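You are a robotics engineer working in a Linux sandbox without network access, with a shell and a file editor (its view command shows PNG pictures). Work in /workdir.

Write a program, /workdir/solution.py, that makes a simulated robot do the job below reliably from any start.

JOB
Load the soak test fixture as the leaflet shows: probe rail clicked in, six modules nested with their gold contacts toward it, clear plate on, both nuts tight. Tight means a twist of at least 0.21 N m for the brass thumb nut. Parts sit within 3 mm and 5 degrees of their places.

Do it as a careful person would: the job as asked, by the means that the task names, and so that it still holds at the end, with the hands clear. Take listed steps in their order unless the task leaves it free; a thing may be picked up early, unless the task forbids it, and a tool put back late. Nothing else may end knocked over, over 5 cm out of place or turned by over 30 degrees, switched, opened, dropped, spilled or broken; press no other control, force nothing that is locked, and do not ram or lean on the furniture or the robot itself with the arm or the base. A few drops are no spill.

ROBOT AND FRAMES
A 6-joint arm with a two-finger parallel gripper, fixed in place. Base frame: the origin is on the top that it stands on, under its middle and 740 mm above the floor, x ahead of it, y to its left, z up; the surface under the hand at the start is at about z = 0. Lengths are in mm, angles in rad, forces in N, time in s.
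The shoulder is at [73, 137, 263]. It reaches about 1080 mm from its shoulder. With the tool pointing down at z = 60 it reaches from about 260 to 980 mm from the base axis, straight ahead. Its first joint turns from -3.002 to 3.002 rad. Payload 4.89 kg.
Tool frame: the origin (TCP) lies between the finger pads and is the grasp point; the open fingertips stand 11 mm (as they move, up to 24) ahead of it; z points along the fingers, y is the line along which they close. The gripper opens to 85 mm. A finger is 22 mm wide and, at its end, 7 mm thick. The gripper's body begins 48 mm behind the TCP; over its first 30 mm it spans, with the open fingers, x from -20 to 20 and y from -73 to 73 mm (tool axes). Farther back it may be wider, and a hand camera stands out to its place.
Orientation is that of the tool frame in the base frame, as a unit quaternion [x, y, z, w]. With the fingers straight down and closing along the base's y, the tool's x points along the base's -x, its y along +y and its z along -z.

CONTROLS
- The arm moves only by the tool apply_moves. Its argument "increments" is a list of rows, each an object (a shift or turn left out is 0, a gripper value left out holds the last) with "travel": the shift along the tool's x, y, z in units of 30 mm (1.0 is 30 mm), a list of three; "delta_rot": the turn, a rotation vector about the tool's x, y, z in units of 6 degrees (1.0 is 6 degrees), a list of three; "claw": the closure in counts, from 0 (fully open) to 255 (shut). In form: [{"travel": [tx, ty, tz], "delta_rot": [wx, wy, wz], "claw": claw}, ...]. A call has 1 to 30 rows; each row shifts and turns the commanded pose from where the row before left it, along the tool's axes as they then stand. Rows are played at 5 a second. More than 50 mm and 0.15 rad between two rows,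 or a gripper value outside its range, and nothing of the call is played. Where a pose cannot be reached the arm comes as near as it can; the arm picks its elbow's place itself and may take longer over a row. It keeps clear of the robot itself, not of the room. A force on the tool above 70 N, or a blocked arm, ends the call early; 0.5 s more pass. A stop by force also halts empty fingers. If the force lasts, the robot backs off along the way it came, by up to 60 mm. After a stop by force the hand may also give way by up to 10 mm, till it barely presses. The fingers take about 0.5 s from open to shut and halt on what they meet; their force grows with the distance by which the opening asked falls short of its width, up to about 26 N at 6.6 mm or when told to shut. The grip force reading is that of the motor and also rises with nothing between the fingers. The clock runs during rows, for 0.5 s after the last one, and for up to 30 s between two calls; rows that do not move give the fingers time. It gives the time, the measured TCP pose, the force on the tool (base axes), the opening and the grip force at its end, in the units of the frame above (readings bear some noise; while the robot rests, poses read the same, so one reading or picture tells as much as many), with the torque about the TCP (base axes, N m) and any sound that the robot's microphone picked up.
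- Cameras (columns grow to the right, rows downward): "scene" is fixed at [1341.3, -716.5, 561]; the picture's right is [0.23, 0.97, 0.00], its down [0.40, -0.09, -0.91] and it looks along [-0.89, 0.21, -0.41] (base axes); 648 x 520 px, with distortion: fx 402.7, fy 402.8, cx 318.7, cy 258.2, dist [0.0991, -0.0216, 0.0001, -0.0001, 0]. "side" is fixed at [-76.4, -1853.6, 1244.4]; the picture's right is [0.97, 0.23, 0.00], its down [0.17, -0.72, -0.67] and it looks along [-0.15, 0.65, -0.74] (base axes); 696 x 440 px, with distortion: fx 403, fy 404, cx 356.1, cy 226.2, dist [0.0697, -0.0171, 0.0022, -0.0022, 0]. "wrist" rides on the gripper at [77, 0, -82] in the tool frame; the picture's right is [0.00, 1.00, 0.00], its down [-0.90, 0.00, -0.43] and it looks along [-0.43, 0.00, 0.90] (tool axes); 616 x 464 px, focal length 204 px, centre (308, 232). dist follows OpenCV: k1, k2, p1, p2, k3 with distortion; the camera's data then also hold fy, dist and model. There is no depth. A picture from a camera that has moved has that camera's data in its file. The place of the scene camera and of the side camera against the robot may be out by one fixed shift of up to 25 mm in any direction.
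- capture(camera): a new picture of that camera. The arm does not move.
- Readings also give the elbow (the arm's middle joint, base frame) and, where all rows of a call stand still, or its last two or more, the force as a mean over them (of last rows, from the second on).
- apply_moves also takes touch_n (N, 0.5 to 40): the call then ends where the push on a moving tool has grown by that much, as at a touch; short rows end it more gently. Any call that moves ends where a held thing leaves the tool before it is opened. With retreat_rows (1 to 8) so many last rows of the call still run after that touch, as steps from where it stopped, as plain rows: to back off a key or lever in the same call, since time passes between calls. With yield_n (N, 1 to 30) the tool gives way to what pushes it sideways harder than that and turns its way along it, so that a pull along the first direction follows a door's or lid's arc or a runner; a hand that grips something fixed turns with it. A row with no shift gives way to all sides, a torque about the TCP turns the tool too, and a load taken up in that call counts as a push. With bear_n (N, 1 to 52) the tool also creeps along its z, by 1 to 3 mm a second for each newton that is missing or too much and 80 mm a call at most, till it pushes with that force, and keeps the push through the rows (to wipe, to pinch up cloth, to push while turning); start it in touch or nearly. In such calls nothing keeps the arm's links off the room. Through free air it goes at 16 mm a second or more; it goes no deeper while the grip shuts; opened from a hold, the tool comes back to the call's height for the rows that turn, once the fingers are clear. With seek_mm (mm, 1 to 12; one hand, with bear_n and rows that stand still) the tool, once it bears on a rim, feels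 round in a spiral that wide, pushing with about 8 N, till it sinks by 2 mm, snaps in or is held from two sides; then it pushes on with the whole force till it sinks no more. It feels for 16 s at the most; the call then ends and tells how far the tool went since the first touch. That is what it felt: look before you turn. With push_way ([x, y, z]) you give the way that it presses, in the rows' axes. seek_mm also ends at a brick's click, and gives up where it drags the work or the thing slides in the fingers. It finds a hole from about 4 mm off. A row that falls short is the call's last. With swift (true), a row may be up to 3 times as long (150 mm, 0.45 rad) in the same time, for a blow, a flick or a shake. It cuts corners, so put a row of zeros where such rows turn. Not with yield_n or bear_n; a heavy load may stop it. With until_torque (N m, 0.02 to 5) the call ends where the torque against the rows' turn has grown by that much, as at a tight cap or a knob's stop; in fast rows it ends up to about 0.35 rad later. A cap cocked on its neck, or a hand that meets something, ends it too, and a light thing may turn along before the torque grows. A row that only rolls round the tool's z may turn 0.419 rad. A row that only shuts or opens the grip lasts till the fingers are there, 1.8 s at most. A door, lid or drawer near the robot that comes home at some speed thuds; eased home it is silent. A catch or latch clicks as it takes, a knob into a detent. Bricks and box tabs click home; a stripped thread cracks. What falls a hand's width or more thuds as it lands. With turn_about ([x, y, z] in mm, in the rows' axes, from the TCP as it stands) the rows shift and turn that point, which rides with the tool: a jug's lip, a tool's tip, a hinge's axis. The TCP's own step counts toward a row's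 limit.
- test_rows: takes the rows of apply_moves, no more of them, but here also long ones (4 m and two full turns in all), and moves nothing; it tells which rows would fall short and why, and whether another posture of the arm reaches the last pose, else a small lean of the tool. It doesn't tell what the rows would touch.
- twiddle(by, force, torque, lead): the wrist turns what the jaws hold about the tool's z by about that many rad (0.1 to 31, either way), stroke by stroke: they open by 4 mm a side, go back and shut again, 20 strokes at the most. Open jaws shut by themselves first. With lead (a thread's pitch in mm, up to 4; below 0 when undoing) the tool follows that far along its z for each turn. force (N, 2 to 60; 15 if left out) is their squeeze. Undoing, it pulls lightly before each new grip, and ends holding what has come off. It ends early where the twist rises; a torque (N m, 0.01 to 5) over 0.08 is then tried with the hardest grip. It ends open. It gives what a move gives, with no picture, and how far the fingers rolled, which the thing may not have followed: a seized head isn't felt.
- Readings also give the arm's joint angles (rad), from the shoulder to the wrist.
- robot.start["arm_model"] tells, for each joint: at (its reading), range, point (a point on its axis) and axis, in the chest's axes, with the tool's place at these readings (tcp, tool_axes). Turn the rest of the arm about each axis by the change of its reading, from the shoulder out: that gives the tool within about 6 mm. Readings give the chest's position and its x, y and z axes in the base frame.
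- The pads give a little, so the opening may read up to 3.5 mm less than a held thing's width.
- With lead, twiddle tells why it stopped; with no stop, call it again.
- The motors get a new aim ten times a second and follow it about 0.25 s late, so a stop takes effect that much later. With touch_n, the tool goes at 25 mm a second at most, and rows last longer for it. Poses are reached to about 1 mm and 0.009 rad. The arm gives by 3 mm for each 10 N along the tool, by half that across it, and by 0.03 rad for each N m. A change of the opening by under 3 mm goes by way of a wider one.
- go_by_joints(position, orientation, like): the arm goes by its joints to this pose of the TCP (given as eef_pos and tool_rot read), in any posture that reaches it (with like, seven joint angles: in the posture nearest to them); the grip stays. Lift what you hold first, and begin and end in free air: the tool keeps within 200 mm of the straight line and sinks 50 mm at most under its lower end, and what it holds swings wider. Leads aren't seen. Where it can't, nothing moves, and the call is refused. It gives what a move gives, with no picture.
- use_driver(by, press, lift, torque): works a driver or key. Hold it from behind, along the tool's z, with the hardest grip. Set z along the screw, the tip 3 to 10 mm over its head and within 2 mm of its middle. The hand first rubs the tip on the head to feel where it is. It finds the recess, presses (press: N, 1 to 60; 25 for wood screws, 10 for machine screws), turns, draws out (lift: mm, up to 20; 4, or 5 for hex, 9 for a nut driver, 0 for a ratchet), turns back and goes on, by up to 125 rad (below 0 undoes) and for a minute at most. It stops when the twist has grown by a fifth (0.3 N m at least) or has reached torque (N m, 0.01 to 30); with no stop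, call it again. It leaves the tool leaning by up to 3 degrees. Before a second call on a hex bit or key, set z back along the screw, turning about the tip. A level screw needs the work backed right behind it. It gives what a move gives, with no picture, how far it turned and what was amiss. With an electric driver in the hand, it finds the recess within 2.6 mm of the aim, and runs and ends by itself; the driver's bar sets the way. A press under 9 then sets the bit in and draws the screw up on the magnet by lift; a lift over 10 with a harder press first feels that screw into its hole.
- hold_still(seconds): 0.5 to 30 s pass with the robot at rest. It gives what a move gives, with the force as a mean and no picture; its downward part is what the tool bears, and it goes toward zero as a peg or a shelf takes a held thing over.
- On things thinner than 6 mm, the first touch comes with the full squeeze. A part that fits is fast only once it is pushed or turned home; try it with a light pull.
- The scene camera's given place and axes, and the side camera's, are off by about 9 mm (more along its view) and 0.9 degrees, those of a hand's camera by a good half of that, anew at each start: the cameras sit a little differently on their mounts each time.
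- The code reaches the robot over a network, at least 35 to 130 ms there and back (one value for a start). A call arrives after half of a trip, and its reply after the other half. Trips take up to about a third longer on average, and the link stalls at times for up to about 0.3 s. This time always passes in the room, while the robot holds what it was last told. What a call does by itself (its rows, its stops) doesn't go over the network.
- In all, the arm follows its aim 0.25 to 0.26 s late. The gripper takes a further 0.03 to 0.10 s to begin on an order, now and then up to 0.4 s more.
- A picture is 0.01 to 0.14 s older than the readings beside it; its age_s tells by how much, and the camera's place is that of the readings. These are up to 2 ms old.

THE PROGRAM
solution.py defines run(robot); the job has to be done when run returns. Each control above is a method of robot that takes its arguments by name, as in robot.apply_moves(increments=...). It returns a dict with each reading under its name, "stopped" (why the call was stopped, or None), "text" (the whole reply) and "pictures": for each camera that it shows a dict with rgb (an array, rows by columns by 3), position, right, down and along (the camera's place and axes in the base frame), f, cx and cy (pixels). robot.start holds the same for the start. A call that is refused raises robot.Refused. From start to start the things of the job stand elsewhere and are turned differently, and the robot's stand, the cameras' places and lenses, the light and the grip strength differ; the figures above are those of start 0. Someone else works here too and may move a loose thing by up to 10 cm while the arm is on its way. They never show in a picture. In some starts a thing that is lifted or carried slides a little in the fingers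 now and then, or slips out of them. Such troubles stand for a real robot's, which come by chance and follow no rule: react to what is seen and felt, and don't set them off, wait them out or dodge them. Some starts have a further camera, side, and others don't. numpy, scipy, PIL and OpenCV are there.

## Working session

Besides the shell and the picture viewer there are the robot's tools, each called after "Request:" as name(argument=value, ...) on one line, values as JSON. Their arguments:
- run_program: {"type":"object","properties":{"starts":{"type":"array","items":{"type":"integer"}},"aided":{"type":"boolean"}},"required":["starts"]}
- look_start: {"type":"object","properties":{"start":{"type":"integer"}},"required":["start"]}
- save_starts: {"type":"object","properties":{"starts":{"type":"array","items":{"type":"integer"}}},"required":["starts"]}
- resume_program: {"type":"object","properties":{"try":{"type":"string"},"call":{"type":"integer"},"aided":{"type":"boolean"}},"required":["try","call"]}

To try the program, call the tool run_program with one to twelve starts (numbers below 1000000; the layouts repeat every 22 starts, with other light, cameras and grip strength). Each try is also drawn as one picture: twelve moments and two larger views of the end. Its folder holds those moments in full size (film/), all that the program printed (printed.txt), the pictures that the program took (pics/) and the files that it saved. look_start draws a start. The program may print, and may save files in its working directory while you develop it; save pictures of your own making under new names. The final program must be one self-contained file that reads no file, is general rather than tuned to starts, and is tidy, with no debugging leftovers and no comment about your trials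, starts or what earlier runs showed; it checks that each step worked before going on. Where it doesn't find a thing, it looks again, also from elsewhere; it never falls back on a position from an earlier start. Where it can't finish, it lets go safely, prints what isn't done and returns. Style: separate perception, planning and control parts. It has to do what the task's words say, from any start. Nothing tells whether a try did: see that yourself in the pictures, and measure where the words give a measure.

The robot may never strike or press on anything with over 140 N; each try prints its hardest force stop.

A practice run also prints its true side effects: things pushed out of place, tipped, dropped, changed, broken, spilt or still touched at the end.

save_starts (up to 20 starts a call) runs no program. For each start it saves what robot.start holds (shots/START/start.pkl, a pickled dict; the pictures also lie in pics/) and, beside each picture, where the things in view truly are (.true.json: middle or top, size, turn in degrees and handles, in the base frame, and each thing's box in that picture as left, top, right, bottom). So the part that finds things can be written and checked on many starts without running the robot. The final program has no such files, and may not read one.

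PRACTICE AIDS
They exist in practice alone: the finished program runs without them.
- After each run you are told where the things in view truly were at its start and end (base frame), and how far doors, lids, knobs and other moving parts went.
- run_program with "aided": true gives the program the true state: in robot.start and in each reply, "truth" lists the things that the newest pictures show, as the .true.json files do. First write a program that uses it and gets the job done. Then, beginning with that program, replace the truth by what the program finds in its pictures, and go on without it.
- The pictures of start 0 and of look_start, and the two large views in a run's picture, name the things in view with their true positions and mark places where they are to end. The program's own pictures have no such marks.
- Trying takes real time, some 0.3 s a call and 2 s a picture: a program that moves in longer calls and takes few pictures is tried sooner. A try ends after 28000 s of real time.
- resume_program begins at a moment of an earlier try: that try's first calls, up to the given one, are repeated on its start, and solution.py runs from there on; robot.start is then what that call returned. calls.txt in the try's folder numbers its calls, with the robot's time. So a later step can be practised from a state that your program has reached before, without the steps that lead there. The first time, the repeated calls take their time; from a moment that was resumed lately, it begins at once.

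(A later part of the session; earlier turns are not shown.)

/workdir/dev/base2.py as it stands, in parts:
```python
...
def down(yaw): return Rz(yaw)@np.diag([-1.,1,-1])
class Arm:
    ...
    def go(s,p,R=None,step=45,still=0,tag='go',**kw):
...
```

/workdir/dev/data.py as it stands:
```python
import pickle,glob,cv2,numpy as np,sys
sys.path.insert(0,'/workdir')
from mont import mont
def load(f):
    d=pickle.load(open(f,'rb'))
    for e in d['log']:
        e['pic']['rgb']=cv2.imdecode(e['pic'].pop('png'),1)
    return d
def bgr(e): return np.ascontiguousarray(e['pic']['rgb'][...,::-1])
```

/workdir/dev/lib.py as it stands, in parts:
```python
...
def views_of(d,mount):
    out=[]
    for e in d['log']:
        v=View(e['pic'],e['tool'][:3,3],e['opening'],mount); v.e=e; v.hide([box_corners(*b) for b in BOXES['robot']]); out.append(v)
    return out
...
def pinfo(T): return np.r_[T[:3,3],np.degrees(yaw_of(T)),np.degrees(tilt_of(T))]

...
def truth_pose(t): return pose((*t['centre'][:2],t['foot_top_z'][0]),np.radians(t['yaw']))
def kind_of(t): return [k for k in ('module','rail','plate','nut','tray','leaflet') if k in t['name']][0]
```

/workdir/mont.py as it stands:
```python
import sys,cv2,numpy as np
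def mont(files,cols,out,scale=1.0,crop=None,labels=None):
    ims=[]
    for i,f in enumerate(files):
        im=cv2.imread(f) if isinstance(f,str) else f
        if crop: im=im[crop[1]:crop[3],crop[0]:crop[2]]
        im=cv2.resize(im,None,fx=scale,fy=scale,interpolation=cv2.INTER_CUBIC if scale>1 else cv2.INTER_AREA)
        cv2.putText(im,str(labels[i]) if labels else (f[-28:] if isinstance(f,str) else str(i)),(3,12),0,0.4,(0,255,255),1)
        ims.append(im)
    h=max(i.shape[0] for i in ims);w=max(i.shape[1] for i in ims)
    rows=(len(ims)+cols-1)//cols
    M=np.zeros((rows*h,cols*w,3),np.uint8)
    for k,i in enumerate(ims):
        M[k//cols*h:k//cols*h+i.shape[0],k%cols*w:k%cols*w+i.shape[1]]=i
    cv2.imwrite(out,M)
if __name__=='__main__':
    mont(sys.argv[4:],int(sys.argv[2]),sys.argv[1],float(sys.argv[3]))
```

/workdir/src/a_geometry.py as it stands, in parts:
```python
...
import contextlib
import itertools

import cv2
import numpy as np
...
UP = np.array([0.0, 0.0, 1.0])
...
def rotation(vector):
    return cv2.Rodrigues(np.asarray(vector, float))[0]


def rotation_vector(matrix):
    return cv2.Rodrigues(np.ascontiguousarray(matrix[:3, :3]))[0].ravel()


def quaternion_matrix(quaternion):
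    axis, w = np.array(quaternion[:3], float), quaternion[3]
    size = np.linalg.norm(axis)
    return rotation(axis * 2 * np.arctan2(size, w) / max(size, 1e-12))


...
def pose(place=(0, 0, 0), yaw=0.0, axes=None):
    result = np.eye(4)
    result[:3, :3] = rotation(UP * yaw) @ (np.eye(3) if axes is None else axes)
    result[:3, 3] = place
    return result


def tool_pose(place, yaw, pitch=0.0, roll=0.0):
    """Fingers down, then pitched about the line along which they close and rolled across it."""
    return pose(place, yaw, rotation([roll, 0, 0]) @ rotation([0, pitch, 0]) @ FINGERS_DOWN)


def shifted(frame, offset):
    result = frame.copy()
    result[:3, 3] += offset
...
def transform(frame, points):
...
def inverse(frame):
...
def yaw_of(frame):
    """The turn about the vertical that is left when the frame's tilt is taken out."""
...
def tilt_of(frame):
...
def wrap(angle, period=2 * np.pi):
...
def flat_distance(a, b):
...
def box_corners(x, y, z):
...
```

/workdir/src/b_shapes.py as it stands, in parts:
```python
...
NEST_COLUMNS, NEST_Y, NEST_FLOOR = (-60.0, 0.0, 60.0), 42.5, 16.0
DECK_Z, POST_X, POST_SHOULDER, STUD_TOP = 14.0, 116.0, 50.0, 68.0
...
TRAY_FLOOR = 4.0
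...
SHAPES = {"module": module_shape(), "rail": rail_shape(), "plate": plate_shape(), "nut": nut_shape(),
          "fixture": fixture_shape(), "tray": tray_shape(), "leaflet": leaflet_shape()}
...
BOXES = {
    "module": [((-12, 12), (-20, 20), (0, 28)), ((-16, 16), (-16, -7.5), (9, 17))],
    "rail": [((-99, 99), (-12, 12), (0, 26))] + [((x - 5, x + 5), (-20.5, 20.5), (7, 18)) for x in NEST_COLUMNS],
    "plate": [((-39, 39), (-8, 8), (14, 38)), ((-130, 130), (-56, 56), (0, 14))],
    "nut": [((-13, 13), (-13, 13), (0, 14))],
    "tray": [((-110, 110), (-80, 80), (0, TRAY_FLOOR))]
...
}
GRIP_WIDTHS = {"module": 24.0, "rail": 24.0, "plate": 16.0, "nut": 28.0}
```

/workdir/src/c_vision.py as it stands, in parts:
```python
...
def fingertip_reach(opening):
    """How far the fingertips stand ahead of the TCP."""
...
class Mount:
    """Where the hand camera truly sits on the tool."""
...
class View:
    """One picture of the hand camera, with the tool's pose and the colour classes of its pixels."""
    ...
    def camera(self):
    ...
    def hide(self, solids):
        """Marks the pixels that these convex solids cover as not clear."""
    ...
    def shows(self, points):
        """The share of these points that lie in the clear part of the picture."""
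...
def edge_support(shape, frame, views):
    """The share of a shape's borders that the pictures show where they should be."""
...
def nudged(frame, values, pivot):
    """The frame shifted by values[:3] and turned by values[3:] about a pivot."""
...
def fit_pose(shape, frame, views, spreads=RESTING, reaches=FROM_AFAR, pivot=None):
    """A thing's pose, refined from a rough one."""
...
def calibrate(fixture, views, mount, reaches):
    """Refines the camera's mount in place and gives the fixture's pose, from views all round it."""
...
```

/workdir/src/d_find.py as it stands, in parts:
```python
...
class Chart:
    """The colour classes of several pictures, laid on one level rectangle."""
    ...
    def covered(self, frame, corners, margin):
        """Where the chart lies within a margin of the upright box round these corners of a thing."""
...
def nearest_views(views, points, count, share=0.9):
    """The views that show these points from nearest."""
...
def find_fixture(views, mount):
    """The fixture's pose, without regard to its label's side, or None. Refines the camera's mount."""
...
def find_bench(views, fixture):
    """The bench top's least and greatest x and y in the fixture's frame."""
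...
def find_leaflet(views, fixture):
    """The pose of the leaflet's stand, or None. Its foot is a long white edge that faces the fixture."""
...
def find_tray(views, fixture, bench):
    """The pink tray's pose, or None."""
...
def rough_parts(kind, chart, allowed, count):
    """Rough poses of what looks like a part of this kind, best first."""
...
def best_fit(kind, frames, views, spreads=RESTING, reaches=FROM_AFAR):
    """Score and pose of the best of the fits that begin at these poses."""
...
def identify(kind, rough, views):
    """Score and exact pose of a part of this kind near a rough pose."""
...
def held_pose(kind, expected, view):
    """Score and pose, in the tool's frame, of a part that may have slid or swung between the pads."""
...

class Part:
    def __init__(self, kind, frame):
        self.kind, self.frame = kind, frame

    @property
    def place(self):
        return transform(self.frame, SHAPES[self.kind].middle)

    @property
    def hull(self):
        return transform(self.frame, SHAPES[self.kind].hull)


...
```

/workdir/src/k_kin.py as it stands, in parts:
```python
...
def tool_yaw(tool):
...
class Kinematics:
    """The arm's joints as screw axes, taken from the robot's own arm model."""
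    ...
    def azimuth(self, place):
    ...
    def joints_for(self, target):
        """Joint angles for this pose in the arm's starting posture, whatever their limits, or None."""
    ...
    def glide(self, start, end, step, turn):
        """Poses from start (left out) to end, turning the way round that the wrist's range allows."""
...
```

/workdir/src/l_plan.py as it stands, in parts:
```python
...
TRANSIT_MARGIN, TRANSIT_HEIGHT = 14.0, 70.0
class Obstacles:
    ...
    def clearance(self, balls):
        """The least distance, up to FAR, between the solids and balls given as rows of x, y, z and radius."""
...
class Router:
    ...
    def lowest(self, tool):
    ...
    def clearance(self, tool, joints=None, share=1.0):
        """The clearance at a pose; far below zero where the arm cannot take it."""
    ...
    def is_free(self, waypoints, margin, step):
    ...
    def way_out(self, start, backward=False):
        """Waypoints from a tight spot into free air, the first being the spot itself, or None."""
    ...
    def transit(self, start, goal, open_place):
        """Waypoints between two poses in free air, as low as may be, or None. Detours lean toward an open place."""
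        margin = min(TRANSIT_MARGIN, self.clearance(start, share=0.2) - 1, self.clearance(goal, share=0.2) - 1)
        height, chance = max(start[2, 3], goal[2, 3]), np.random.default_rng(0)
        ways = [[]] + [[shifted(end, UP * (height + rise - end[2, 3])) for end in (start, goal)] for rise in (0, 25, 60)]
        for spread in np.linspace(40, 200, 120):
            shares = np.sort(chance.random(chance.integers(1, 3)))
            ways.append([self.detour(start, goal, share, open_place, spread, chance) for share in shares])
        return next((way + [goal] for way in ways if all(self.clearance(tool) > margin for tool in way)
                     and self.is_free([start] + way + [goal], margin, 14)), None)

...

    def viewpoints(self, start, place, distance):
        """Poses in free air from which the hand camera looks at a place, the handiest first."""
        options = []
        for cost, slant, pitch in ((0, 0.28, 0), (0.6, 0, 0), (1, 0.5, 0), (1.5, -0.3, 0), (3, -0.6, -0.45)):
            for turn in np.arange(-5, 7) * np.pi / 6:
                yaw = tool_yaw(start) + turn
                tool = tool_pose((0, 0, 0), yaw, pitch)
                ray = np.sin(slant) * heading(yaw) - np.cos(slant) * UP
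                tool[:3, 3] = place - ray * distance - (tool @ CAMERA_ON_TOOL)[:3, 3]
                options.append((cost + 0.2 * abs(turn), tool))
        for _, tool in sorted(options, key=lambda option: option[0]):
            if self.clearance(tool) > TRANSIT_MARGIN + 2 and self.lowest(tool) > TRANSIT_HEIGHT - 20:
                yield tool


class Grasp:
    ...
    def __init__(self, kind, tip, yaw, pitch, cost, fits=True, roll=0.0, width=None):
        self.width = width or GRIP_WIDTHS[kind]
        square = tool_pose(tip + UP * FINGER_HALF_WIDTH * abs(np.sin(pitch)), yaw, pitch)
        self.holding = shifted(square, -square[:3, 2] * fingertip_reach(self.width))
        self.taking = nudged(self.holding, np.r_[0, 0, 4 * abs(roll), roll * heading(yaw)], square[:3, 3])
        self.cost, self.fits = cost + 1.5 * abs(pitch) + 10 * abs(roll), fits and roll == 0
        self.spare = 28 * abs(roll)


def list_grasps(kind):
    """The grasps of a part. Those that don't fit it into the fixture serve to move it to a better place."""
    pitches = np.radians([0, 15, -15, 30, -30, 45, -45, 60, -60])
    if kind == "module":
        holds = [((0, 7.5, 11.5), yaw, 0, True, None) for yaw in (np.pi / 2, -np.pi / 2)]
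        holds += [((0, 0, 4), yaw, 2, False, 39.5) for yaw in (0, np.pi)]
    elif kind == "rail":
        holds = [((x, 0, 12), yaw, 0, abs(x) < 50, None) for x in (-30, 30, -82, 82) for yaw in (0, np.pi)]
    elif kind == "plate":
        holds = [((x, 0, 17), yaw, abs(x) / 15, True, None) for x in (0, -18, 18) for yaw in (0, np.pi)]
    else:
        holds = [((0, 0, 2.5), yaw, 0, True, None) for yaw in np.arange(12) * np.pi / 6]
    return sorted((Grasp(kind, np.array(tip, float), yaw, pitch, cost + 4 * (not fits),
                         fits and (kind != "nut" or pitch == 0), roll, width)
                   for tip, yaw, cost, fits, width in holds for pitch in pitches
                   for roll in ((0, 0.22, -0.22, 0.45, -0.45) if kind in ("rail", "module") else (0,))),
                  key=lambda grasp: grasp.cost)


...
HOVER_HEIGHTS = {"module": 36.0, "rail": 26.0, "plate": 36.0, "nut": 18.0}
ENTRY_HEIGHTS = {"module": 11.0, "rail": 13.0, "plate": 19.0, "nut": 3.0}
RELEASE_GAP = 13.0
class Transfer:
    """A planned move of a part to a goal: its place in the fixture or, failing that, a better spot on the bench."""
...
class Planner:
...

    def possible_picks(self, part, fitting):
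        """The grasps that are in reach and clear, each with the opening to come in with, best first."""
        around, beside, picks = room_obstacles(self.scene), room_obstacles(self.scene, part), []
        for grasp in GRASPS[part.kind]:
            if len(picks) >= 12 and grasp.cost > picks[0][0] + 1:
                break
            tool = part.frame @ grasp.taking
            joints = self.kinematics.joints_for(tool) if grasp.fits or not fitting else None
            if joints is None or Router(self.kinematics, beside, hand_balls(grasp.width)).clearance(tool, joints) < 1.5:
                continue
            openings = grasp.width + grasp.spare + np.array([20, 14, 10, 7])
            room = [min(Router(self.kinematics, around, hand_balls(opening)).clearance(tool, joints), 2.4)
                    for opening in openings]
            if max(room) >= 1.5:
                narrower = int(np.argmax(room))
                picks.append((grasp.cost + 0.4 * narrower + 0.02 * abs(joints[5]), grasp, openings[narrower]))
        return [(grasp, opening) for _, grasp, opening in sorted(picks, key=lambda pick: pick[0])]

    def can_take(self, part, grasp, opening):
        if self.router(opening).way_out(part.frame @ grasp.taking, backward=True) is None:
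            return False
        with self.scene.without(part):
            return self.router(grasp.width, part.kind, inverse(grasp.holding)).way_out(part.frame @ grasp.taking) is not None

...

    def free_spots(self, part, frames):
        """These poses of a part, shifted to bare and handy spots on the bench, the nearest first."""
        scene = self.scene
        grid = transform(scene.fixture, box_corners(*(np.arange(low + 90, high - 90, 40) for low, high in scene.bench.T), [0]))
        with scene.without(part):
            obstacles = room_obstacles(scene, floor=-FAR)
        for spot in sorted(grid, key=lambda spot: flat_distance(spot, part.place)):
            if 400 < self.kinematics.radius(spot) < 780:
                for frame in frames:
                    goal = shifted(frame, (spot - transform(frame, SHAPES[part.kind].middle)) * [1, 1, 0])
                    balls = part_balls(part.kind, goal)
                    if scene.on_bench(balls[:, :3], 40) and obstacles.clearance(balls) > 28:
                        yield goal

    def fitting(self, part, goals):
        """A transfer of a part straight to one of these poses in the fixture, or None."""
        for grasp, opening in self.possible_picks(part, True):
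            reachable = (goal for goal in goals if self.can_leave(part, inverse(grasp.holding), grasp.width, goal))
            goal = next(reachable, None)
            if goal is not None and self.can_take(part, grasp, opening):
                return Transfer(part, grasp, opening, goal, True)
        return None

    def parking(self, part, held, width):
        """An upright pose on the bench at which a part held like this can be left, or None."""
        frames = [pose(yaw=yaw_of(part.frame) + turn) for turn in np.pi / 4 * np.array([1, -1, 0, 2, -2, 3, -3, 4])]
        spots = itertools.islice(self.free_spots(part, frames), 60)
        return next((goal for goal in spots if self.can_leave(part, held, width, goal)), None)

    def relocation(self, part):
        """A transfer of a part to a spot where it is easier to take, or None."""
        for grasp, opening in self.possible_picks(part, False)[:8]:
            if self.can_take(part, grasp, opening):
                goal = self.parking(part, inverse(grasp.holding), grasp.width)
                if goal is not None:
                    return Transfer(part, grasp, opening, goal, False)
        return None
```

```bash
cd /workdir; python - <<'E'
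p='/workdir/src/d_find.py'; s=open(p).read()
i=s.index("class Part:")
s=s[:i]+'''def placing_error(kind, frame, goal):
    """How far a part is from a goal pose, in mm and in rad."""
    middle, error = SHAPES[kind].middle, inverse(goal) @ frame
    turn = tilt_of(error) if kind == "nut" else np.linalg.norm(rotation_vector(error))
    return np.linalg.norm(transform(error, middle) - middle), turn


class Part:
    def __init__(self, kind, frame):
        self.kind, self.frame, self.failed_grasps = kind, frame, []

    @property
    def place(self):
        return transform(self.frame, SHAPES[self.kind].middle)

    @property
    def hull(self):
        return transform(self.frame, SHAPES[self.kind].hull)

    def seen_best_in(self, views):
        return nearest_views(views, self.hull, 3, 0.99 if self.kind in ("module", "nut") else 0.45)


class Scene:
    """What is known of the workplace. The fixture's frame has the leaflet and the wall at -y."""

    COUNTS = {"plate": 1, "rail": 1, "nut": 2, "module": 6}

    def __init__(self, fixture, views):
        self.leaflet = find_leaflet(views, fixture)
        turned = self.leaflet is not None and transform(inverse(fixture), self.leaflet[:3, 3])[1] > 0
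        self.fixture = fixture @ pose(yaw=np.pi * turned)
        self.bench = find_bench(views, self.fixture)
        self.tray, self.loose, self.fitted = None, [], []

    def screens(self):
        """The corners of the tall things that may hide a part from the camera."""
        return ROBOT_STAND + ([] if self.leaflet is None else [transform(self.leaflet, SHAPES["leaflet"].hull)])

    def on_bench(self, points, margin):
        local = transform(inverse(self.fixture), points)[..., :2]
        return bool(np.all((local > self.bench[0] + margin) & (local < self.bench[1] - margin)))

    def on_floor(self, frame):
        """The frame at the height of what a part there lies on."""
        in_tray = self.tray is not None and np.all(np.abs(transform(inverse(self.tray), frame[:3, 3])[:2]) < (106, 76))
        return shifted(frame, UP * (TRAY_FLOOR * in_tray - frame[2, 3]))

    def of_kind(self, kind):
        return [part for part in self.loose if part.kind == kind]

    def wanted(self, kind):
        return self.COUNTS[kind] - sum(part.kind == kind for part in self.fitted)

    @contextlib.contextmanager
    def without(self, part):
        loose, self.loose = self.loose, [other for other in self.loose if other is not part]
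        try:
            yield
        finally:
            self.loose = loose

    def recheck(self, part, views):
        """Refits a loose part to the views that show it, and forgets it if it is no longer there."""
        near = part.seen_best_in(views)
        if not near:
            return
        score, frame = best_fit(part.kind, [self.on_floor(part.frame)], near, reaches=(4, 2.5, 1.5, 1.5))
        if score < 1.3:
            score, frame = max((score, frame), identify(part.kind, frame, near), key=lambda entry: entry[0])
        if score > 1:
            part.frame = frame
        else:
            self.loose.remove(part)

    def search(self, views, centre=None, reach=None):
        """Adds the parts not yet known that these views show, on the whole bench or round a place."""
        if centre is None:
            chart = Chart(views, self.fixture @ pose((*self.bench.mean(0), 0)), np.ptp(self.bench, axis=0) / 2, 4, 20)
        else:
            chart = Chart(views, pose(centre), (reach, reach), 3, 20)
        on_bench = chart.covered(self.fixture, box_corners(*self.bench.T, [0]), -12)
        for kind in filter(self.wanted, self.COUNTS):
            allowed = on_bench & ~chart.covered(self.fixture, SHAPES["fixture"].hull, 5)
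            for part in self.loose:
                allowed &= ~chart.covered(part.frame, SHAPES[part.kind].hull, 5)
            for rough in rough_parts(kind, chart, allowed, max(self.wanted(kind) - len(self.of_kind(kind)), 0) + 2):
                part = Part(kind, self.on_floor(rough))
                near = part.seen_best_in(views)
                score, part.frame = identify(kind, part.frame, near) if near else (0, rough)
                if score > 1 and all(flat_distance(part.place, other.place) > 20 for other in self.loose):
                    self.loose.append(part)

    def update(self, views, centre, reach):
        """Brings what is known of the parts round a place up to date."""
        for part in [part for part in self.loose if flat_distance(part.place, centre) < reach]:
            self.recheck(part, views)
        self.search(views, centre, reach + 60)
'''
open(p,'w').write(s)
p='/workdir/src/b_shapes.py'; s=open(p).read()
s=s.replace('GRIP_WIDTHS =','ROBOT_STAND = [box_corners(*box) for box in BOXES["robot"]]\nGRIP_WIDTHS =')
open(p,'w').write(s)
p='/workdir/src/l_plan.py'; s=open(p).read()
s=s.replace("self.lowest(tool) > TRANSIT_HEIGHT - 20","self.lowest(tool) > TRANSIT_HEIGHT")
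s=s.replace("picks.append((grasp.cost + 0.4 * narrower + 0.02 * abs(joints[5]), grasp, openings[narrower]))","""cost = grasp.cost + 0.4 * narrower + 0.02 * abs(joints[5]) + 0.6 * part.failed_grasps.count(grasp)
                picks.append((cost, grasp, openings[narrower]))""")
s=s.replace("if len(picks) >= 12 and grasp.cost > picks[0][0] + 1:","if len(picks) >= 12:")
s=s.replace('''    def possible_picks(self, part, fitting):
        """The grasps that are in reach and clear, each with the opening to come in with, best first."""''','''    def possible_picks(self, part, fitting):
        """Grasps that are in reach and clear, each with the opening to come in with, best first."""''')
s=s.replace("            joints = self.kinematics.joints_for(tool) if grasp.fits or not fitting else None\n","""            usable = (grasp.fits or not fitting) and part.failed_grasps.count(grasp) < 2
            joints = self.kinematics.joints_for(tool) if usable else None
""")
s=s.replace("(0, 0, 2.5), yaw, 0, True","(0, 0, 3), yaw, 0, True")
open(p,'w').write(s)
E
cat > src/p_arm.py <<'E'


# =====================================================================================
# Control: the arm and the gripper
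# =====================================================================================

FULLY_OPEN = 85.0
NUT_PITCH, NUT_TORQUE = 1.25, 0.3


class Setback(Exception):
    """A step went wrong in a way that a fresh look may mend."""


class Slipped(Setback):
    """The part has left the fingers."""


class Arm:
    def __init__(self, robot):
        self.robot, self.kinematics = robot, Kinematics(robot.start)
        self.held_width, self.heard = None, ""
        self.read(robot.start)

    def read(self, reply):
        self.tool = pose(reply["eef_pos"], axes=quaternion_matrix(reply["tool_rot"]))
        self.wrist_roll, self.opening = reply["joint angles"][-1], reply["opening"]
        self.force = np.array(reply.get("mean force") or reply["ft_force"])
        self.stopped = reply.get("stopped") or ""
        self.heard += str(reply.get("heard") or "")
        if self.held_width is not None and ("left the tool" in self.stopped or self.opening < self.held_width - 6):
            self.held_width = None
            raise Slipped("the part slipped out of the fingers")

    def picture(self):
        return self.robot.capture(camera="wrist")["pictures"]["wrist"]

    def rows(self, waypoints, step, turn):
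        """The rows that lead through these poses, with a halt at each."""
        rows = []
        for start, end in zip([self.tool] + waypoints, waypoints):
            poses = self.kinematics.glide(start, end, step, turn)
            steps = [inverse(before) @ after for before, after in zip([start] + poses, poses)]
            rows += [{"travel": (step[:3, 3] / 30).tolist(), "delta_rot": (rotation_vector(step) / np.radians(6)).tolist()}
                     for step in steps] + [{}]
        return rows

    def play(self, rows, **options):
        """Plays rows; tells whether they all ran to their end."""
        for first in range(0, len(rows), 30):
            reply = self.robot.apply_moves(increments=rows[first:first + 30], **options)
            self.read(reply)
            if self.stopped or "out of reach" in reply["text"]:
                return False
        return True

    def can_follow(self, waypoints):
        """Asks the robot whether it can keep to these poses without meeting itself."""
        tries = ([row for row in self.rows(waypoints, step, step / 250) if row] for step in (60, 120, 240, 480))
        rows = next((rows for rows in tries if len(rows) <= 30), None)
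        try:
            return rows is not None and "every row is in reach" in self.robot.test_rows(increments=rows)["text"]
        except self.robot.Refused:
            return False

    def follow(self, waypoints):
        """Moves briskly through free air."""
        step, turn = (45, 0.13) if self.held_width is None else (30, 0.1)
        if not self.play(self.rows(waypoints, step, turn)):
            raise Setback("the arm was stopped on its way")

    def creep(self, waypoints, force=8, step=5):
        """Moves slowly near things; tells whether it got there without a touch."""
        return self.play(self.rows(waypoints, step, step / 100), touch_n=force)

    def push(self, offset, force, step=1.5):
        """Shifts slowly; tells whether a touch ended the shift."""
        return not self.creep([shifted(self.tool, offset)], force, step)

    def settle(self, target, tolerance, span=20.0):
        """Takes out the last of the pose's error, as it shows at `span` from the TCP."""
        for _ in range(8):
            shift, turn = target[:3, 3] - self.tool[:3, 3], rotation_vector(target[:3, :3] @ self.tool[:3, :3].T)
            if max(np.hypot(*shift[:2]), span * abs(turn[2]), abs(shift[2]) / 2, span * np.hypot(*turn[:2]) / 2) < tolerance:
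                return
            self.play(self.rows([nudged(self.tool, 0.7 * np.r_[shift, turn], self.tool[:3, 3])], 5, 0.05))

    def feel_in(self, force):
        """Feels round for the pins or walls of a place below, and pushes the part home."""
        self.play([{}] * 3, bear_n=force, seek_mm=4, push_way=(-self.tool[2, :3]).tolist())
        self.relax()

    def relax(self):
        """Backs off till the tool no longer presses down."""
        for _ in range(3):
            self.play([{}] * 2)
            if self.force[2] < 3:
                return
            self.play(self.rows([shifted(self.tool, UP * 0.3 * (self.force[2] - 1))], 3, 0.05))

    def open(self, width):
        self.held_width = None
        self.play([{"claw": int(np.clip(round((FULLY_OPEN - width) * 255 / 85.5), 0, 255))}])

    def grip(self, width):
        """Shuts the fingers; tells whether they hold something of about this width."""
        self.play([{"claw": 255}])
        self.held_width = width if -3.5 < self.opening - width < 2.6 else None
        return self.held_width is not None

    def screw_down(self, angle, lead):
        """Turns a nut, stroke by stroke; tells whether the twist rose to NUT_TORQUE. Ends with the fingers open."""
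        self.held_width = None
        self.read(self.robot.twiddle(by=angle, lead=lead, torque=NUT_TORQUE))
        return "rose to the torque" in self.stopped

    def unwind(self):
        """Rolls the wrist away from the end of its range."""
        excess = abs(self.wrist_roll) - 2.7
        if excess > 0:
            self.follow([self.tool @ pose(yaw=-np.sign(self.wrist_roll) * excess)])
E
cat > src/q_job.py <<'E'


# =====================================================================================
# Control: the job
# =====================================================================================

SURVEY_HEIGHT = 460.0
VIEWING_DISTANCES = {"module": 180.0, "nut": 180.0, "rail": 250.0, "plate": 280.0}
SEATED_HEIGHTS = {"rail": DECK_Z, "module": NEST_FLOOR, "plate": 44.0, "nut": 58.0}
NUT_RUN = 7.0


class Unfinished(Exception):
    """The job cannot be taken any further."""


def job_steps():
    """Name, kind of part and its allowed poses in the fixture's frame, in the leaflet's order."""
    def either_way(kind):
        return [pose(UP * SEATED_HEIGHTS[kind], yaw) for yaw in (0, np.pi)]

    nests = [pose((x, side * NEST_Y, NEST_FLOOR), np.pi * (side < 0)) for side in (-1, 1) for x in NEST_COLUMNS]
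    studs = [[pose((side * POST_X, 0, SEATED_HEIGHTS["nut"] + NUT_RUN), yaw) for yaw in np.arange(12) * np.pi / 6]
             for side in (-1, 1)]
    return ([("probe rail", "rail", either_way("rail"))]
            + [(f"module {number}", "module", [nest]) for number, nest in enumerate(nests, 1)]
            + [("clear plate", "plate", either_way("plate"))]
            + [(f"thumb nut {number}", "nut", stud) for number, stud in enumerate(studs, 1)])


class Job:
    def __init__(self, robot):
        self.arm, self.mount = Arm(robot), Mount()
        self.scene = self.planner = None
        self.load = self.held = None

    # ---- getting about

    def router(self):
        return self.planner.router(self.arm.opening, self.load and self.load.kind, self.held)

    def leave(self):
        """Gets the hand into free air."""
        way = self.router().way_out(self.arm.tool, backward=self.load is None)
        way = way[1:] if way else [shifted(self.arm.tool, UP * 40)]
        if np.linalg.norm(way[-1][:3, 3] - self.arm.tool[:3, 3]) > 4 and not self.arm.creep(way, force=14):
            raise Setback("the hand caught on something")

    def travel(self, goal, then=()):
        """Goes to a pose in free air if there is a way to it and on through further poses."""
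        way = self.router().transit(self.arm.tool, goal, self.scene.fixture[:3, 3])
        if way is None or not self.arm.can_follow(way + list(then)):
            return False
        self.arm.follow(way)
        return True

    # ---- looking

    def look(self):
        view = View(self.arm.picture(), self.arm.tool[:3, 3], self.arm.opening, self.mount)
        view.hide(ROBOT_STAND if self.scene is None else self.scene.screens())
        return view

    def look_at(self, place, distance, count=2):
        """Views of a place from several sides."""
        self.leave()
        if self.arm.opening < FULLY_OPEN - 3:
            self.arm.open(FULLY_OPEN)
        views = []
        for _ in range(count):
            options = (tool for tool in self.router().viewpoints(self.arm.tool, place, distance)
                       if all(abs(wrap(tool_yaw(tool) - tool_yaw(view.tool))) > 1.3 for view in views))
            if any(self.travel(tool) for tool in itertools.islice(options, 6)):
                views.append(self.look())
        return views

    def look_round(self):
        """Finds the fixture from high above, and gives the views taken."""
        arm, views = self.arm, []
        start = arm.tool[:3, 3] * [1, 1, 0]
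        for rise, swing in ((0, 0), (60, 0.4), (60, -0.4), (100, 0.8), (100, -0.8)):
            arm.follow([shifted(arm.tool, UP * (SURVEY_HEIGHT + rise - arm.tool[2, 3]))])
            place = rotation(UP * swing) @ start + UP * (SURVEY_HEIGHT + rise)
            for turn in np.radians([-135, -45, 45, 135]):
                tool = tool_pose(place, arm.kinematics.azimuth(place) - 0.25 + turn)
                if arm.can_follow([tool]):
                    arm.follow([tool])
                    views.append(self.look())
            fixture = find_fixture(views[-8:], self.mount) if views else None
            if fixture is not None:
                return fixture, views
        raise Unfinished("the fixture was not found")

    def survey(self):
        """Finds the fixture and what stands round it, and measures how the camera sits on the hand."""
        fixture, views = self.look_round()
        self.scene = scene = Scene(fixture, views)
        self.planner = Planner(self.arm.kinematics, scene)
        for view in views:
            view.hide(scene.screens())
        for distance, reaches in ((330, (4, 2.5, 1.5)), (210, (3, 2, 1.5, 1.5))):
            views += self.look_at(scene.fixture[:3, 3], distance, 4)
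            scene.fixture = calibrate(scene.fixture, views, self.mount, reaches)
        for x in (-310, 310):
            views += self.look_at(transform(scene.fixture, (x, 0, 0)), 340)
        scene.tray = find_tray(views, scene.fixture, scene.bench)
        scene.search(views)

    def sweep(self, kind, distance):
        """Looks over the bench patch by patch, outward from the hand, till a part of this kind turns up."""
        scene = self.scene
        lines = [np.linspace(low, high, 2 * round((high - low) / distance) + 1)[1::2] for low, high in scene.bench.T]
        patches = list(transform(scene.fixture, box_corners(*lines, [0])))
        while patches and not scene.of_kind(kind):
            patches.sort(key=lambda patch: flat_distance(patch, self.arm.tool[:3, 3]))
            patch = patches.pop(0)
            views = self.look_at(patch, distance)
            if views:
                scene.update(views, patch, 0.7 * distance)

    def inspect(self, part):
        """Measures a loose part and its neighbours from near; tells whether it is still there."""
        distance = VIEWING_DISTANCES[part.kind]
        views = self.look_at(part.place, distance)
        if not part.seen_best_in(views):
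            self.scene.loose.remove(part)
        if views:
            self.scene.update(views, part.place, 0.75 * distance)
        return part in self.scene.loose

    # ---- handling

    def choose(self, kind, goals):
        """The next transfer toward getting a part of this kind to one of its goals."""
        scene, planner = self.scene, self.planner
        for distance in (330, 240):
            self.sweep(kind, distance)
        parts = sorted(scene.of_kind(kind),
                       key=lambda part: (len(part.failed_grasps), flat_distance(part.place, scene.fixture[:3, 3])))
        if not parts:
            raise Unfinished(f"no {kind} was found")
        part = next((part for part in parts[:-1] if planner.fitting(part, goals)), parts[-1])
        if not self.inspect(part):
            raise Setback(f"the {kind} is not where it was")
        transfer = planner.fitting(part, goals) or planner.relocation(part)
        for other in sorted(scene.loose, key=lambda other: flat_distance(other.place, part.place))[1:3]:
            if transfer is None and flat_distance(other.place, part.place) < 130:
                transfer = planner.relocation(other)
        if transfer is None:
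            part.failed_grasps.append(None)
            raise Setback(f"there is no way to take the {kind}")
        return transfer

    def pick(self, transfer):
        arm, part, grasp = self.arm, transfer.part, transfer.grasp
        part.failed_grasps.append(grasp)
        arm.open(transfer.opening)
        way = self.router().way_out(part.frame @ grasp.taking, backward=True)
        if way is None or not self.travel(way[-1], way[-2::-1]):
            raise Setback(f"the {part.kind} is out of reach")
        arm.settle(way[-1], 1.5)
        if has_moved(part, self.look()):
            raise Setback(f"the {part.kind} has been moved")
        if not arm.creep(way[-2::-1], force=6, step=4):
            raise Setback(f"the fingers met something near the {part.kind}")
        arm.settle(way[0], 0.8)
        if not arm.grip(grasp.width):
            arm.open(transfer.opening)
            raise Setback(f"the fingers missed the {part.kind}")
        self.scene.loose.remove(part)
        self.load, self.held = part, squared(inverse(grasp.holding), inverse(arm.tool) @ part.frame, grasp)
        self.leave()

    def measure_load(self):
        self.held = held_pose(self.load.kind, self.held, self.look())[1]

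    def carry_over(self, goal):
        """Brings the load above a goal, and measures how it then lies in the fingers."""
        way = self.router().way_out(shifted(goal @ inverse(self.held), UP * HOVER_HEIGHTS[self.load.kind]))
        if way is None or not self.travel(way[-1], way[-2::-1]) or not self.arm.creep(way[-2::-1]):
            raise Setback(f"there is no way for the {self.load.kind}")
        self.measure_load()

    def release(self):
        """Lets the load go where it is, and gives the part."""
        part, part.frame = self.load, self.arm.tool @ self.held
        self.load = self.held = None
        self.arm.open(self.arm.opening + RELEASE_GAP)
        return part

    def set_down(self, goal):
        """Leaves the load on the bench."""
        self.carry_over(goal)
        self.arm.creep([shifted(goal @ inverse(self.held), UP * 8)], force=5, step=3)
        self.arm.push(-UP * 12, force=3)
        part = self.release()
        self.scene.loose.append(Part(part.kind, self.scene.on_floor(pose(part.frame[:3, 3], yaw_of(part.frame)))))

    def seat(self, goal):
        """Lowers the load into its place; tells whether it went home."""
        arm, kind = self.arm, self.load.kind
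        tool = goal @ inverse(self.held)
        if not arm.can_follow([shifted(tool, UP * HOVER_HEIGHTS[kind]), tool]) or self.planner.router(arm.opening).clearance(tool) < -1.5:
            return False
        poised = shifted(tool, UP * (ENTRY_HEIGHTS[kind] + 4))
        arm.creep([shifted(tool, UP * HOVER_HEIGHTS[kind]), poised], force=5, step=3)
        arm.settle(poised, 0.5, span=np.abs(SHAPES[kind].hull).max())
        arm.heard = ""
        arm.push(-UP * (ENTRY_HEIGHTS[kind] + 10), force=6)
        if arm.tool[2, 3] - tool[2, 3] > 3:
            arm.feel_in(6 if kind == "nut" else 12)
        if arm.tool[2, 3] - tool[2, 3] > (3 if kind == "nut" else 6):
            return False
        if kind == "rail":
            for force in (12, 20, 30):
                if "snap" not in arm.heard:
                    arm.push(-UP * 15, force, step=1)
            return "snap" in arm.heard
        return True

    def tighten(self, goal):
        """Runs the nut in the fingers down its stud; tells whether it ended tight."""
        arm, part = self.arm, self.load
        self.load = self.held = None
        self.scene.fitted.append(part)
        part.frame = shifted(goal, -UP * NUT_RUN)
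        tight = any(arm.screw_down(angle, NUT_PITCH) for angle in (30, 10, 5, 5, 5))
        if tight:
            grip_height = SEATED_HEIGHTS["nut"] + 4 + fingertip_reach(GRIP_WIDTHS["nut"])
            arm.settle(tool_pose((*goal[:2, 3], grip_height), tool_yaw(arm.tool)), 1.0)
            tight = arm.screw_down(3, 0)
        arm.unwind()
        return tight

    def insert(self, goal):
        """Puts the load in its place in the fixture, and gives the part."""
        part = self.load
        self.carry_over(goal)
        for _ in range(3):
            if self.seat(goal):
                break
            self.arm.creep([shifted(self.arm.tool, UP * (HOVER_HEIGHTS[part.kind] + goal[2, 3] - (self.arm.tool @ self.held)[2, 3]))], force=25)
            self.measure_load()
        else:
            raise Setback(f"the {part.kind} did not go into its place")
        if part.kind == "nut":
            if not self.tighten(goal):
                raise Unfinished("a nut did not get tight")
        else:
            self.release()
            self.scene.fitted.append(part)
            part.frame = goal
        return part

    def confirm(self, part):
        """Checks in pictures that a part sits in its place."""
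        views = self.look_at(part.place, VIEWING_DISTANCES[part.kind])
        if not is_in_place(part, views):
            raise Unfinished(f"the {part.kind} does not sit in its place")

    def recover(self):
        """Ends a failed attempt with an empty hand in free air."""
        for _ in range(3):
            try:
                if self.load is not None and self.arm.held_width is None:
                    part, self.load, self.held = Part(self.load.kind, self.arm.tool @ self.held), None, None
                    self.scene.loose.append(Part(part.kind, self.scene.on_floor(pose(part.frame[:3, 3], yaw_of(part.frame)))))
                self.leave()
                if self.load is not None:
                    self.load.frame = self.arm.tool @ self.held
                    goal = self.planner.parking(self.load, self.held, self.arm.held_width)
                    if goal is None:
                        break
                    self.set_down(goal)
                    self.leave()
                return
            except Setback:
                pass
        raise Unfinished("the hand could not be freed")

    def install(self, kind, goals):
        """Gets one part of this kind into the fixture, trying again after each setback."""
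        goals = [self.scene.fixture @ goal for goal in goals]
        for _ in range(10):
            try:
                transfer = self.choose(kind, goals)
                self.pick(transfer)
                if transfer.final:
                    self.confirm(self.insert(transfer.goal))
                    return
                self.set_down(transfer.goal)
            except Setback as setback:
                print(f"Trying again: {setback}.")
                self.recover()
        raise Unfinished(f"the {kind} could not be put in")

    def stand_clear(self):
        """Lets go of what the hand holds and lifts it clear of the work."""
        with contextlib.suppress(Setback, Unfinished):
            if self.scene is not None:
                self.recover()
                self.look_at(self.scene.fixture[:3, 3], 330, 1)


def run(robot):
    job, steps = Job(robot), job_steps()
    try:
        job.survey()
        while steps:
            name, kind, goals = steps[0]
            job.install(kind, goals)
            print(f"Done: {name}.")
            steps.pop(0)
    except (Unfinished, Setback, robot.Refused) as reason:
        print(f"Stopped: {reason}. Not done: {', '.join(name for name, _, _ in steps)}.")
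    job.stand_clear()
E
python - <<'E'
p='/workdir/src/d_find.py'; s=open(p).read()
s=s.replace('''class Part:
''','''def has_moved(part, view):
    """Whether a picture shows that a part is no longer where it was measured."""
    if view.shows(part.hull) < 0.4:
        return False
    frame = fit_pose(SHAPES[part.kind], part.frame, [view], reaches=FROM_NEAR)
    shift, turn = placing_error(part.kind, frame, part.frame)
    return edge_support(SHAPES[part.kind], frame, [view]) < 0.25 or shift > 2.5 or turn > 0.07


def is_in_place(part, views):
    """Whether pictures show a part at its pose in the fixture."""
    frame = fit_pose(SHAPES[part.kind], part.frame, views, ANYHOW, FROM_NEAR)
    shift, turn = placing_error(part.kind, frame, part.frame)
    return edge_support(SHAPES[part.kind], frame, views) > 0.2 and shift < 3 and turn < 0.08


class Part:
''')
open(p,'w').write(s)
p='/workdir/src/l_plan.py'; s=open(p).read()
s=s.replace('''        self.spare = 28 * abs(roll)
''','''        self.spare = 28 * abs(roll)

    def held(self, tool, frame):
        """A part's pose in the tool's frame once the fingers have closed on it and centred it."""
        planned = inverse(self.holding)
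        found = inverse(tool @ inverse(self.taking) @ self.holding) @ frame
        pad = np.array([0.0, 0.0, 17.0])
        error = found @ self.holding
        slide_in_pads = (transform(error, pad) - pad) * [1, 0, 1]
        return nudged(planned, np.r_[slide_in_pads, rotation_vector(error) * [0, 1, 0]], pad)
''')
open(p,'w').write(s)
p='/workdir/src/q_job.py'; s=open(p).read()
s=s.replace("squared(inverse(grasp.holding), inverse(arm.tool) @ part.frame, grasp)","grasp.held(arm.tool, part.frame)")
open(p,'w').write(s)
E
cat > dev/tp.py <<'E'
from lib import *
import pickle
# offline planner test from truth
for f in sorted(glob.glob('/workdir/runs/01[45]_start*/data.pkl'))[int(sys.argv[1])::2]:
    st=int(f.split('/')[-2].split('start')[1]); c=f'/workdir/tmp/scene{st}.pkl'
    try: d,S=pickle.load(open(c,'rb'))
    except Exception:
        d=load(f); m=Mount(); V=views_of(d,m); H=[v for v in V if v.e['tag']=='high']
        F=find_fixture(H,m); S=Scene(F,H); d.pop('log'); pickle.dump((d,S),open(c,'wb'))
    K=Kinematics(d['start']); P=Planner(K,S)
    S.loose=[Part(kind_of(u),truth_pose(u)) for u in d['truth'] if kind_of(u) in S.COUNTS]
    S.tray=([truth_pose(u) for u in d['truth'] if kind_of(u)=='tray']+[None])[0]
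    out=[];t0=time.time()
    for name,kind,goals in job_steps():
        goals=[S.fixture@g for g in goals]
        for k in range(3):
            parts=sorted(S.of_kind(kind),key=lambda p:flat_distance(p.place,S.fixture[:3,3]))
            if not parts: out.append('none'); break
            part=next((p for p in parts[:-1] if P.fitting(p,goals)),parts[-1])
            T=P.fitting(part,goals) or P.relocation(part)
            if T is None: out.append(f'FAIL {kind}{part.place.round()}'); S.loose.remove(part); break
            g=T.grasp; S.loose.remove(part); R=P.router(g.width,kind,inverse(g.holding))
            a=R.way_out(part.frame@g.taking); b=R.way_out(shifted(T.goal@g.holding,UP*HOVER_HEIGHTS[kind])); w=R.transit(a[-1],b[-1],S.fixture[:3,3])
            out.append(f"{kind[0]}{'' if T.final else '!reloc'}:{np.degrees(tilt_of(g.taking[:3,:3]@FINGERS_DOWN)):.0f}/{T.opening-g.width:.0f}/{len(a)}{len(b)}{len(w) if w else 'NOROUTE'}")
            part.frame=T.goal
            if T.final: S.fitted.append(part); break
            S.loose.append(part)
    print(st%22,f'{time.time()-t0:.0f}s',' '.join(out),flush=True)
E
(python dev/tp.py 0 > tmp/o0.txt 2>&1 &) ; python dev/tp.py 1 > tmp/o1.txt 2>&1; sleep 20; cat tmp/o0.txt tmp/o1.txt
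```

```text
7 70s r!reloc:63/23/423 r:0/20/223 m:0/20/223 m:0/20/221 m:0/20/223 m:0/20/223 m:30/20/421 m:0/20/223 p:15/20/223 n:0/20/221 n:0/20/221
0 67s r:0/20/223 m:0/20/221 m:0/20/221 m:0/20/221 m:45/20/221 m:30/20/221 m:0/20/223 p:0/20/223 n:0/20/221 n:0/20/221
2 69s r:0/20/223 m:0/20/221 m:0/20/221 m:0/20/221 m:0/20/221 m:0/20/223 m:15/20/223 p:45/20/423 n:0/20/221 n:0/20/221
4 73s r:0/20/221 m:0/20/221 m:0/20/221 m:0/20/221 m:0/20/221 m:0/20/223 m:0/20/221 p:0/20/22NOROUTE n:0/20/221 n:0/20/221
6 64s r:0/20/223 m:0/20/221 m:0/20/221 m:0/20/223 m:0/20/223 m:0/20/221 m:0/20/223 p:15/20/423 n:0/20/221 n:0/20/221
9 60s r:0/20/223 m:0/20/223 m:0/20/223 m:0/20/223 m:0/20/223 m:0/20/221 m:0/20/223 p:15/20/221 n:0/20/221 n:0/20/221
19 53s r:30/20/423 m:0/20/221 m:0/20/221 m:0/20/221 m:0/20/221 m:0/20/223 m!reloc:13/26/421 m:0/20/223 p:15/20/221 n:0/20/221 n:0/20/221
1 72s r:0/20/223 m:0/20/221 m:0/20/221 m:0/20/223 m:0/20/221 m:0/20/223 m:15/20/223 p:30/20/423 n:0/20/221 n:0/20/221
3 76s r:0/20/223 m:0/20/221 m:0/20/221 m:0/20/221 m:0/20/221 m:0/20/223 m:0/20/221 p:15/20/423 n:0/20/221 n:0/20/221
5 71s r:0/20/223 m:0/20/221 m:0/20/221 m:0/20/223 m:0/20/221 m:0/20/223 m:0/20/221 p:0/20/223 n:0/20/221 n:0/20/221
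8 57s r:0/20/223 m:0/20/221 m:0/20/221 m:0/20/221 m:15/20/221 m:15/20/223 m:0/20/221 p:15/20/223 n:0/20/221 n:0/20/221
10 67s r:0/20/223 m:0/20/221 m:0/20/223 m:0/20/221 m:0/20/223 m:0/20/221 m:0/20/221 p:30/20/423 n:0/20/221 n!reloc:15/20/221 n:0/20/221
12 45s r:0/20/223 m:0/20/221 m:0/20/221 m:0/20/221 m:0/20/221 m:0/20/221 m:0/20/221 p:15/20/223 n:0/20/221 n:0/20/221
```

```bash
cd /workdir; cat > /tmp/t.py <<'E'
import sys; sys.path.insert(0,'/workdir/dev')
from lib import *
import pickle,cProfile,pstats
d,S=pickle.load(open('/workdir/tmp/scene26.pkl','rb'))
K=Kinematics(d['start']); P=Planner(K,S)
S.loose=[Part(kind_of(u),truth_pose(u)) for u in d['truth'] if kind_of(u) in ('plate','nut')]
print(pinfo(S.fixture),pinfo(S.leaflet),S.bench)
part=S.of_kind('plate')[0]; goals=[S.fixture@g for g in job_steps()[7][2]]
pr=cProfile.Profile(); pr.enable()
T=P.fitting(part,goals); kind='plate'
pr.disable(); pstats.Stats(pr).sort_stats('cumtime').print_stats(14)
g=T.grasp; S.loose.remove(part); R=P.router(g.width,kind,inverse(g.holding))
a=R.way_out(part.frame@g.taking); b=R.way_out(shifted(T.goal@g.holding,UP*HOVER_HEIGHTS[kind]))
print(K.joints_for(a[-1]),K.joints_for(b[-1]),a[-1][:3,3],b[-1][:3,3])
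print([round(R.clearance(t)) for t in K.glide(a[-1],b[-1],20,.2)])
E
python /tmp/t.py | cut -c1-150 | grep -v '^$'
```

```text
[ 479.   -275.29    0.      0.16    0.  ] [ 474.74 -483.29    0.      0.2     0.  ] [[-598. -400.]
 [ 602.  386.]]
         74846 function calls (74835 primitive calls) in 1.352 seconds
   Ordered by: cumulative time
   List reduced from 152 to 14 due to restriction <14>
   ncalls  tottime  percall  cumtime  percall filename:lineno(function)
        1    0.000    0.000    1.352    1.352 /workdir/src/l_plan.py:264(fitting)
       62    0.051    0.001    0.760    0.012 /workdir/src/k_kin.py:44(solve)
        3    0.006    0.002    0.667    0.222 /workdir/src/l_plan.py:101(way_out)
       39    0.001    0.000    0.624    0.016 /workdir/src/k_kin.py:63(joints_for)
      331    0.216    0.001    0.583    0.002 /workdir/src/k_kin.py:32(forward)
        1    0.020    0.020    0.581    0.581 /workdir/src/l_plan.py:216(possible_picks)
       98    0.010    0.000    0.556    0.006 /workdir/src/l_plan.py:76(clearance)
        1    0.000    0.000    0.541    0.541 /workdir/src/l_plan.py:236(can_take)
        6    0.001    0.000    0.468    0.078 /workdir/src/l_plan.py:86(is_free)
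     2302    0.365    0.000    0.365    0.000 {Rodrigues}
     2062    0.007    0.000    0.298    0.000 /workdir/src/a_geometry.py:22(rotation)
      8/5    0.000    0.000    0.281    0.056 {built-in method builtins.next}
        2    0.000    0.000    0.230    0.115 /workdir/src/l_plan.py:267(<genexpr>)
        1    0.000    0.000    0.230    0.230 /workdir/src/l_plan.py:242(can_leave)
[-1.65  0.35  2.13  2.48  1.57 -0.27] [-0.85  0.3   2.12  2.42  1.57 -0.85] [ 154.  -495.   111.2] [ 479.   -275.29  133.2 ]
[-3, -27, -32, -29, -28, -28, -21, -10, 3, 16, 29, 25, 16, 17, 18, 20, 21, 22, 23, 24]
```

```bash
cd /workdir; python - <<'E'
p='/workdir/src/a_geometry.py'; s=open(p).read()
s=s.replace('''    return cv2.Rodrigues(np.asarray(vector, float))[0]
''','''    """The matrix of a rotation vector."""
    x, y, z = (float(value) for value in vector)
    angle = max(math.hypot(x, y, z), 1e-12)
    x, y, z, c, s = x / angle, y / angle, z / angle, math.cos(angle), math.sin(angle)
    t = 1 - c
    return np.array([[c + x * x * t, x * y * t - z * s, x * z * t + y * s],
                     [x * y * t + z * s, c + y * y * t, y * z * t - x * s],
                     [x * z * t - y * s, y * z * t + x * s, c + z * z * t]])
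''').replace("import itertools\n","import itertools\nimport math\n")
s=s.replace('''    return cv2.Rodrigues(np.ascontiguousarray(matrix[:3, :3]))[0].ravel()
''','''    axis = np.array([matrix[2, 1] - matrix[1, 2], matrix[0, 2] - matrix[2, 0], matrix[1, 0] - matrix[0, 1]]) / 2
    sine, cosine = math.hypot(*axis), (matrix[0, 0] + matrix[1, 1] + matrix[2, 2] - 1) / 2
    if cosine < -0.99:
        return cv2.Rodrigues(np.ascontiguousarray(matrix[:3, :3]))[0].ravel()
    return axis * math.atan2(sine, cosine) / max(sine, 1e-12)
''')
open(p,'w').write(s)
p='/workdir/src/l_plan.py'; s=open(p).read()
i=s.index("        height, chance = max("); j=s.index("    def viewpoints")
s=s[:i]+'''        return next((way + [goal] for way in self.detours(start, goal, open_place)
                     if all(self.clearance(tool) > margin for tool in way)
                     and self.is_free([start] + way + [goal], margin, 14)), None)

    def detours(self, start, goal, open_place):
        """Lists of waypoints to try between two poses, from plain to roundabout."""
        def over(rise):
            return [shifted(end, UP * (max(start[2, 3], goal[2, 3]) + rise - end[2, 3])) for end in (start, goal)]

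        def aside(share, spread):
            place = start[:3, 3] + share * (goal[:3, 3] - start[:3, 3])
            place = place + (open_place - place) * [1, 1, 0] * chance.random() * spread / 200
            place = place + np.r_[chance.normal(0, spread / 2, 2), chance.random() * spread]
            turned = np.clip(share + chance.normal(0, 0.5), 0, 1)
            return pose(place, axes=between[round(turned * (len(between) - 1))][:3, :3])

        yield from ([], over(0), over(25), over(60))
        between, chance = [start] + self.kinematics.glide(start, goal, 50, 0.1), np.random.default_rng(0)
        for spread in np.linspace(40, 240, 250):
            yield [aside(share, spread) for share in np.sort(chance.random(chance.integers(1, 4)))]
        yield from (over(120), over(200), over(280))

'''+s[j:]
i=s.index("    def can_take("); j=s.index("    def free_spots")
s=s[:i]+'''    def lifted(self, part, grasp, opening):
        """The pose in free air to which a part can be lifted with this grasp, or None."""
        tool = part.frame @ grasp.taking
        if self.router(opening).way_out(tool, backward=True) is None:
            return None
        with self.scene.without(part):
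            way = self.router(grasp.width, part.kind, inverse(grasp.holding)).way_out(tool)
        return way and way[-1]

    def first_goal(self, part, held, width, start, goals):
        """The first goal to which a part at `held` in the tool's frame can be carried and where it can be let go."""
        with self.scene.without(part):
            hands, loaded = [self.router(width + gap) for gap in (0, RELEASE_GAP)], self.router(width, part.kind, held)
        for goal in goals:
            tool = goal @ inverse(held)
            if all(hand.clearance(tool) > 0.5 for hand in hands):
                way = loaded.way_out(shifted(tool, UP * HOVER_HEIGHTS[part.kind]))
                if way and loaded.transit(start, way[-1], self.scene.fixture[:3, 3]):
                    return goal
        return None

'''+s[j:]
i=s.index("    def fitting(")
s=s[:i]+'''    def fitting(self, part, goals):
        """A transfer of a part straight to one of these poses in the fixture, or None."""
        goals = sorted(goals, key=lambda goal: abs(wrap(yaw_of(goal) - yaw_of(part.frame))))
        for grasp, opening in self.possible_picks(part, True):
            start = self.lifted(part, grasp, opening)
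            goal = None if start is None else self.first_goal(part, inverse(grasp.holding), grasp.width, start, goals)
            if goal is not None:
                return Transfer(part, grasp, opening, goal, True)
        return None

    def parking(self, part, held, width, start):
        """An upright pose on the bench at which a part held like this can be left, or None."""
        frames = [pose(yaw=yaw_of(part.frame) + turn) for turn in np.pi / 4 * np.array([1, -1, 0, 2, -2, 3, -3, 4])]
        return self.first_goal(part, held, width, start, itertools.islice(self.free_spots(part, frames), 60))

    def relocation(self, part):
        """A transfer of a part to a spot where it is easier to take, or None."""
        for grasp, opening in self.possible_picks(part, False):
            start = self.lifted(part, grasp, opening)
            goal = None if start is None else self.parking(part, inverse(grasp.holding), grasp.width, start)
            if goal is not None:
                return Transfer(part, grasp, opening, goal, False)
        return None
'''
open(p,'w').write(s)
p='/workdir/src/q_job.py'; s=open(p).read()
s=s.replace("self.planner.parking(self.load, self.held, self.arm.held_width)","self.planner.parking(self.load, self.held, self.arm.held_width, self.arm.tool)")
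open(p,'w').write(s)
E
python dev/tp.py 0 > tmp/o0.txt 2>&1 & python dev/tp.py 1 > tmp/o1.txt 2>&1; wait; cat tmp/o0.txt tmp/o1.txt | sed -e 's/[mn]:0\/20\/22[13] *//g'
```

```text
7 20s r!reloc:63/23/423 r:0/20/223 m:30/20/421 p:15/20/223 
0 12s r:0/20/223 m:45/20/221 m:30/20/221 p:0/20/223 
2 16s r:0/20/223 m:15/20/223 p:45/20/423 
4 15s r:0/20/221 p:0/20/224 
6 15s r:0/20/223 p:15/20/423 
9 10s r:0/20/223 p:15/20/221 
11 6s r:0/20/223 p:45/20/423 
19 21s r:30/20/423 m!reloc:13/26/421 p:15/20/221 
1 13s r:0/20/223 m:15/20/223 p:30/20/423 
3 15s r:0/20/223 p:15/20/423 
5 13s r:0/20/223 p:0/20/223 
8 14s r:0/20/223 m:15/20/221 m:15/20/223 p:15/20/223 
10 13s r:0/20/223 p:30/20/423 n!reloc:15/20/221 
12 4s r:0/20/223 p:15/20/223 
```

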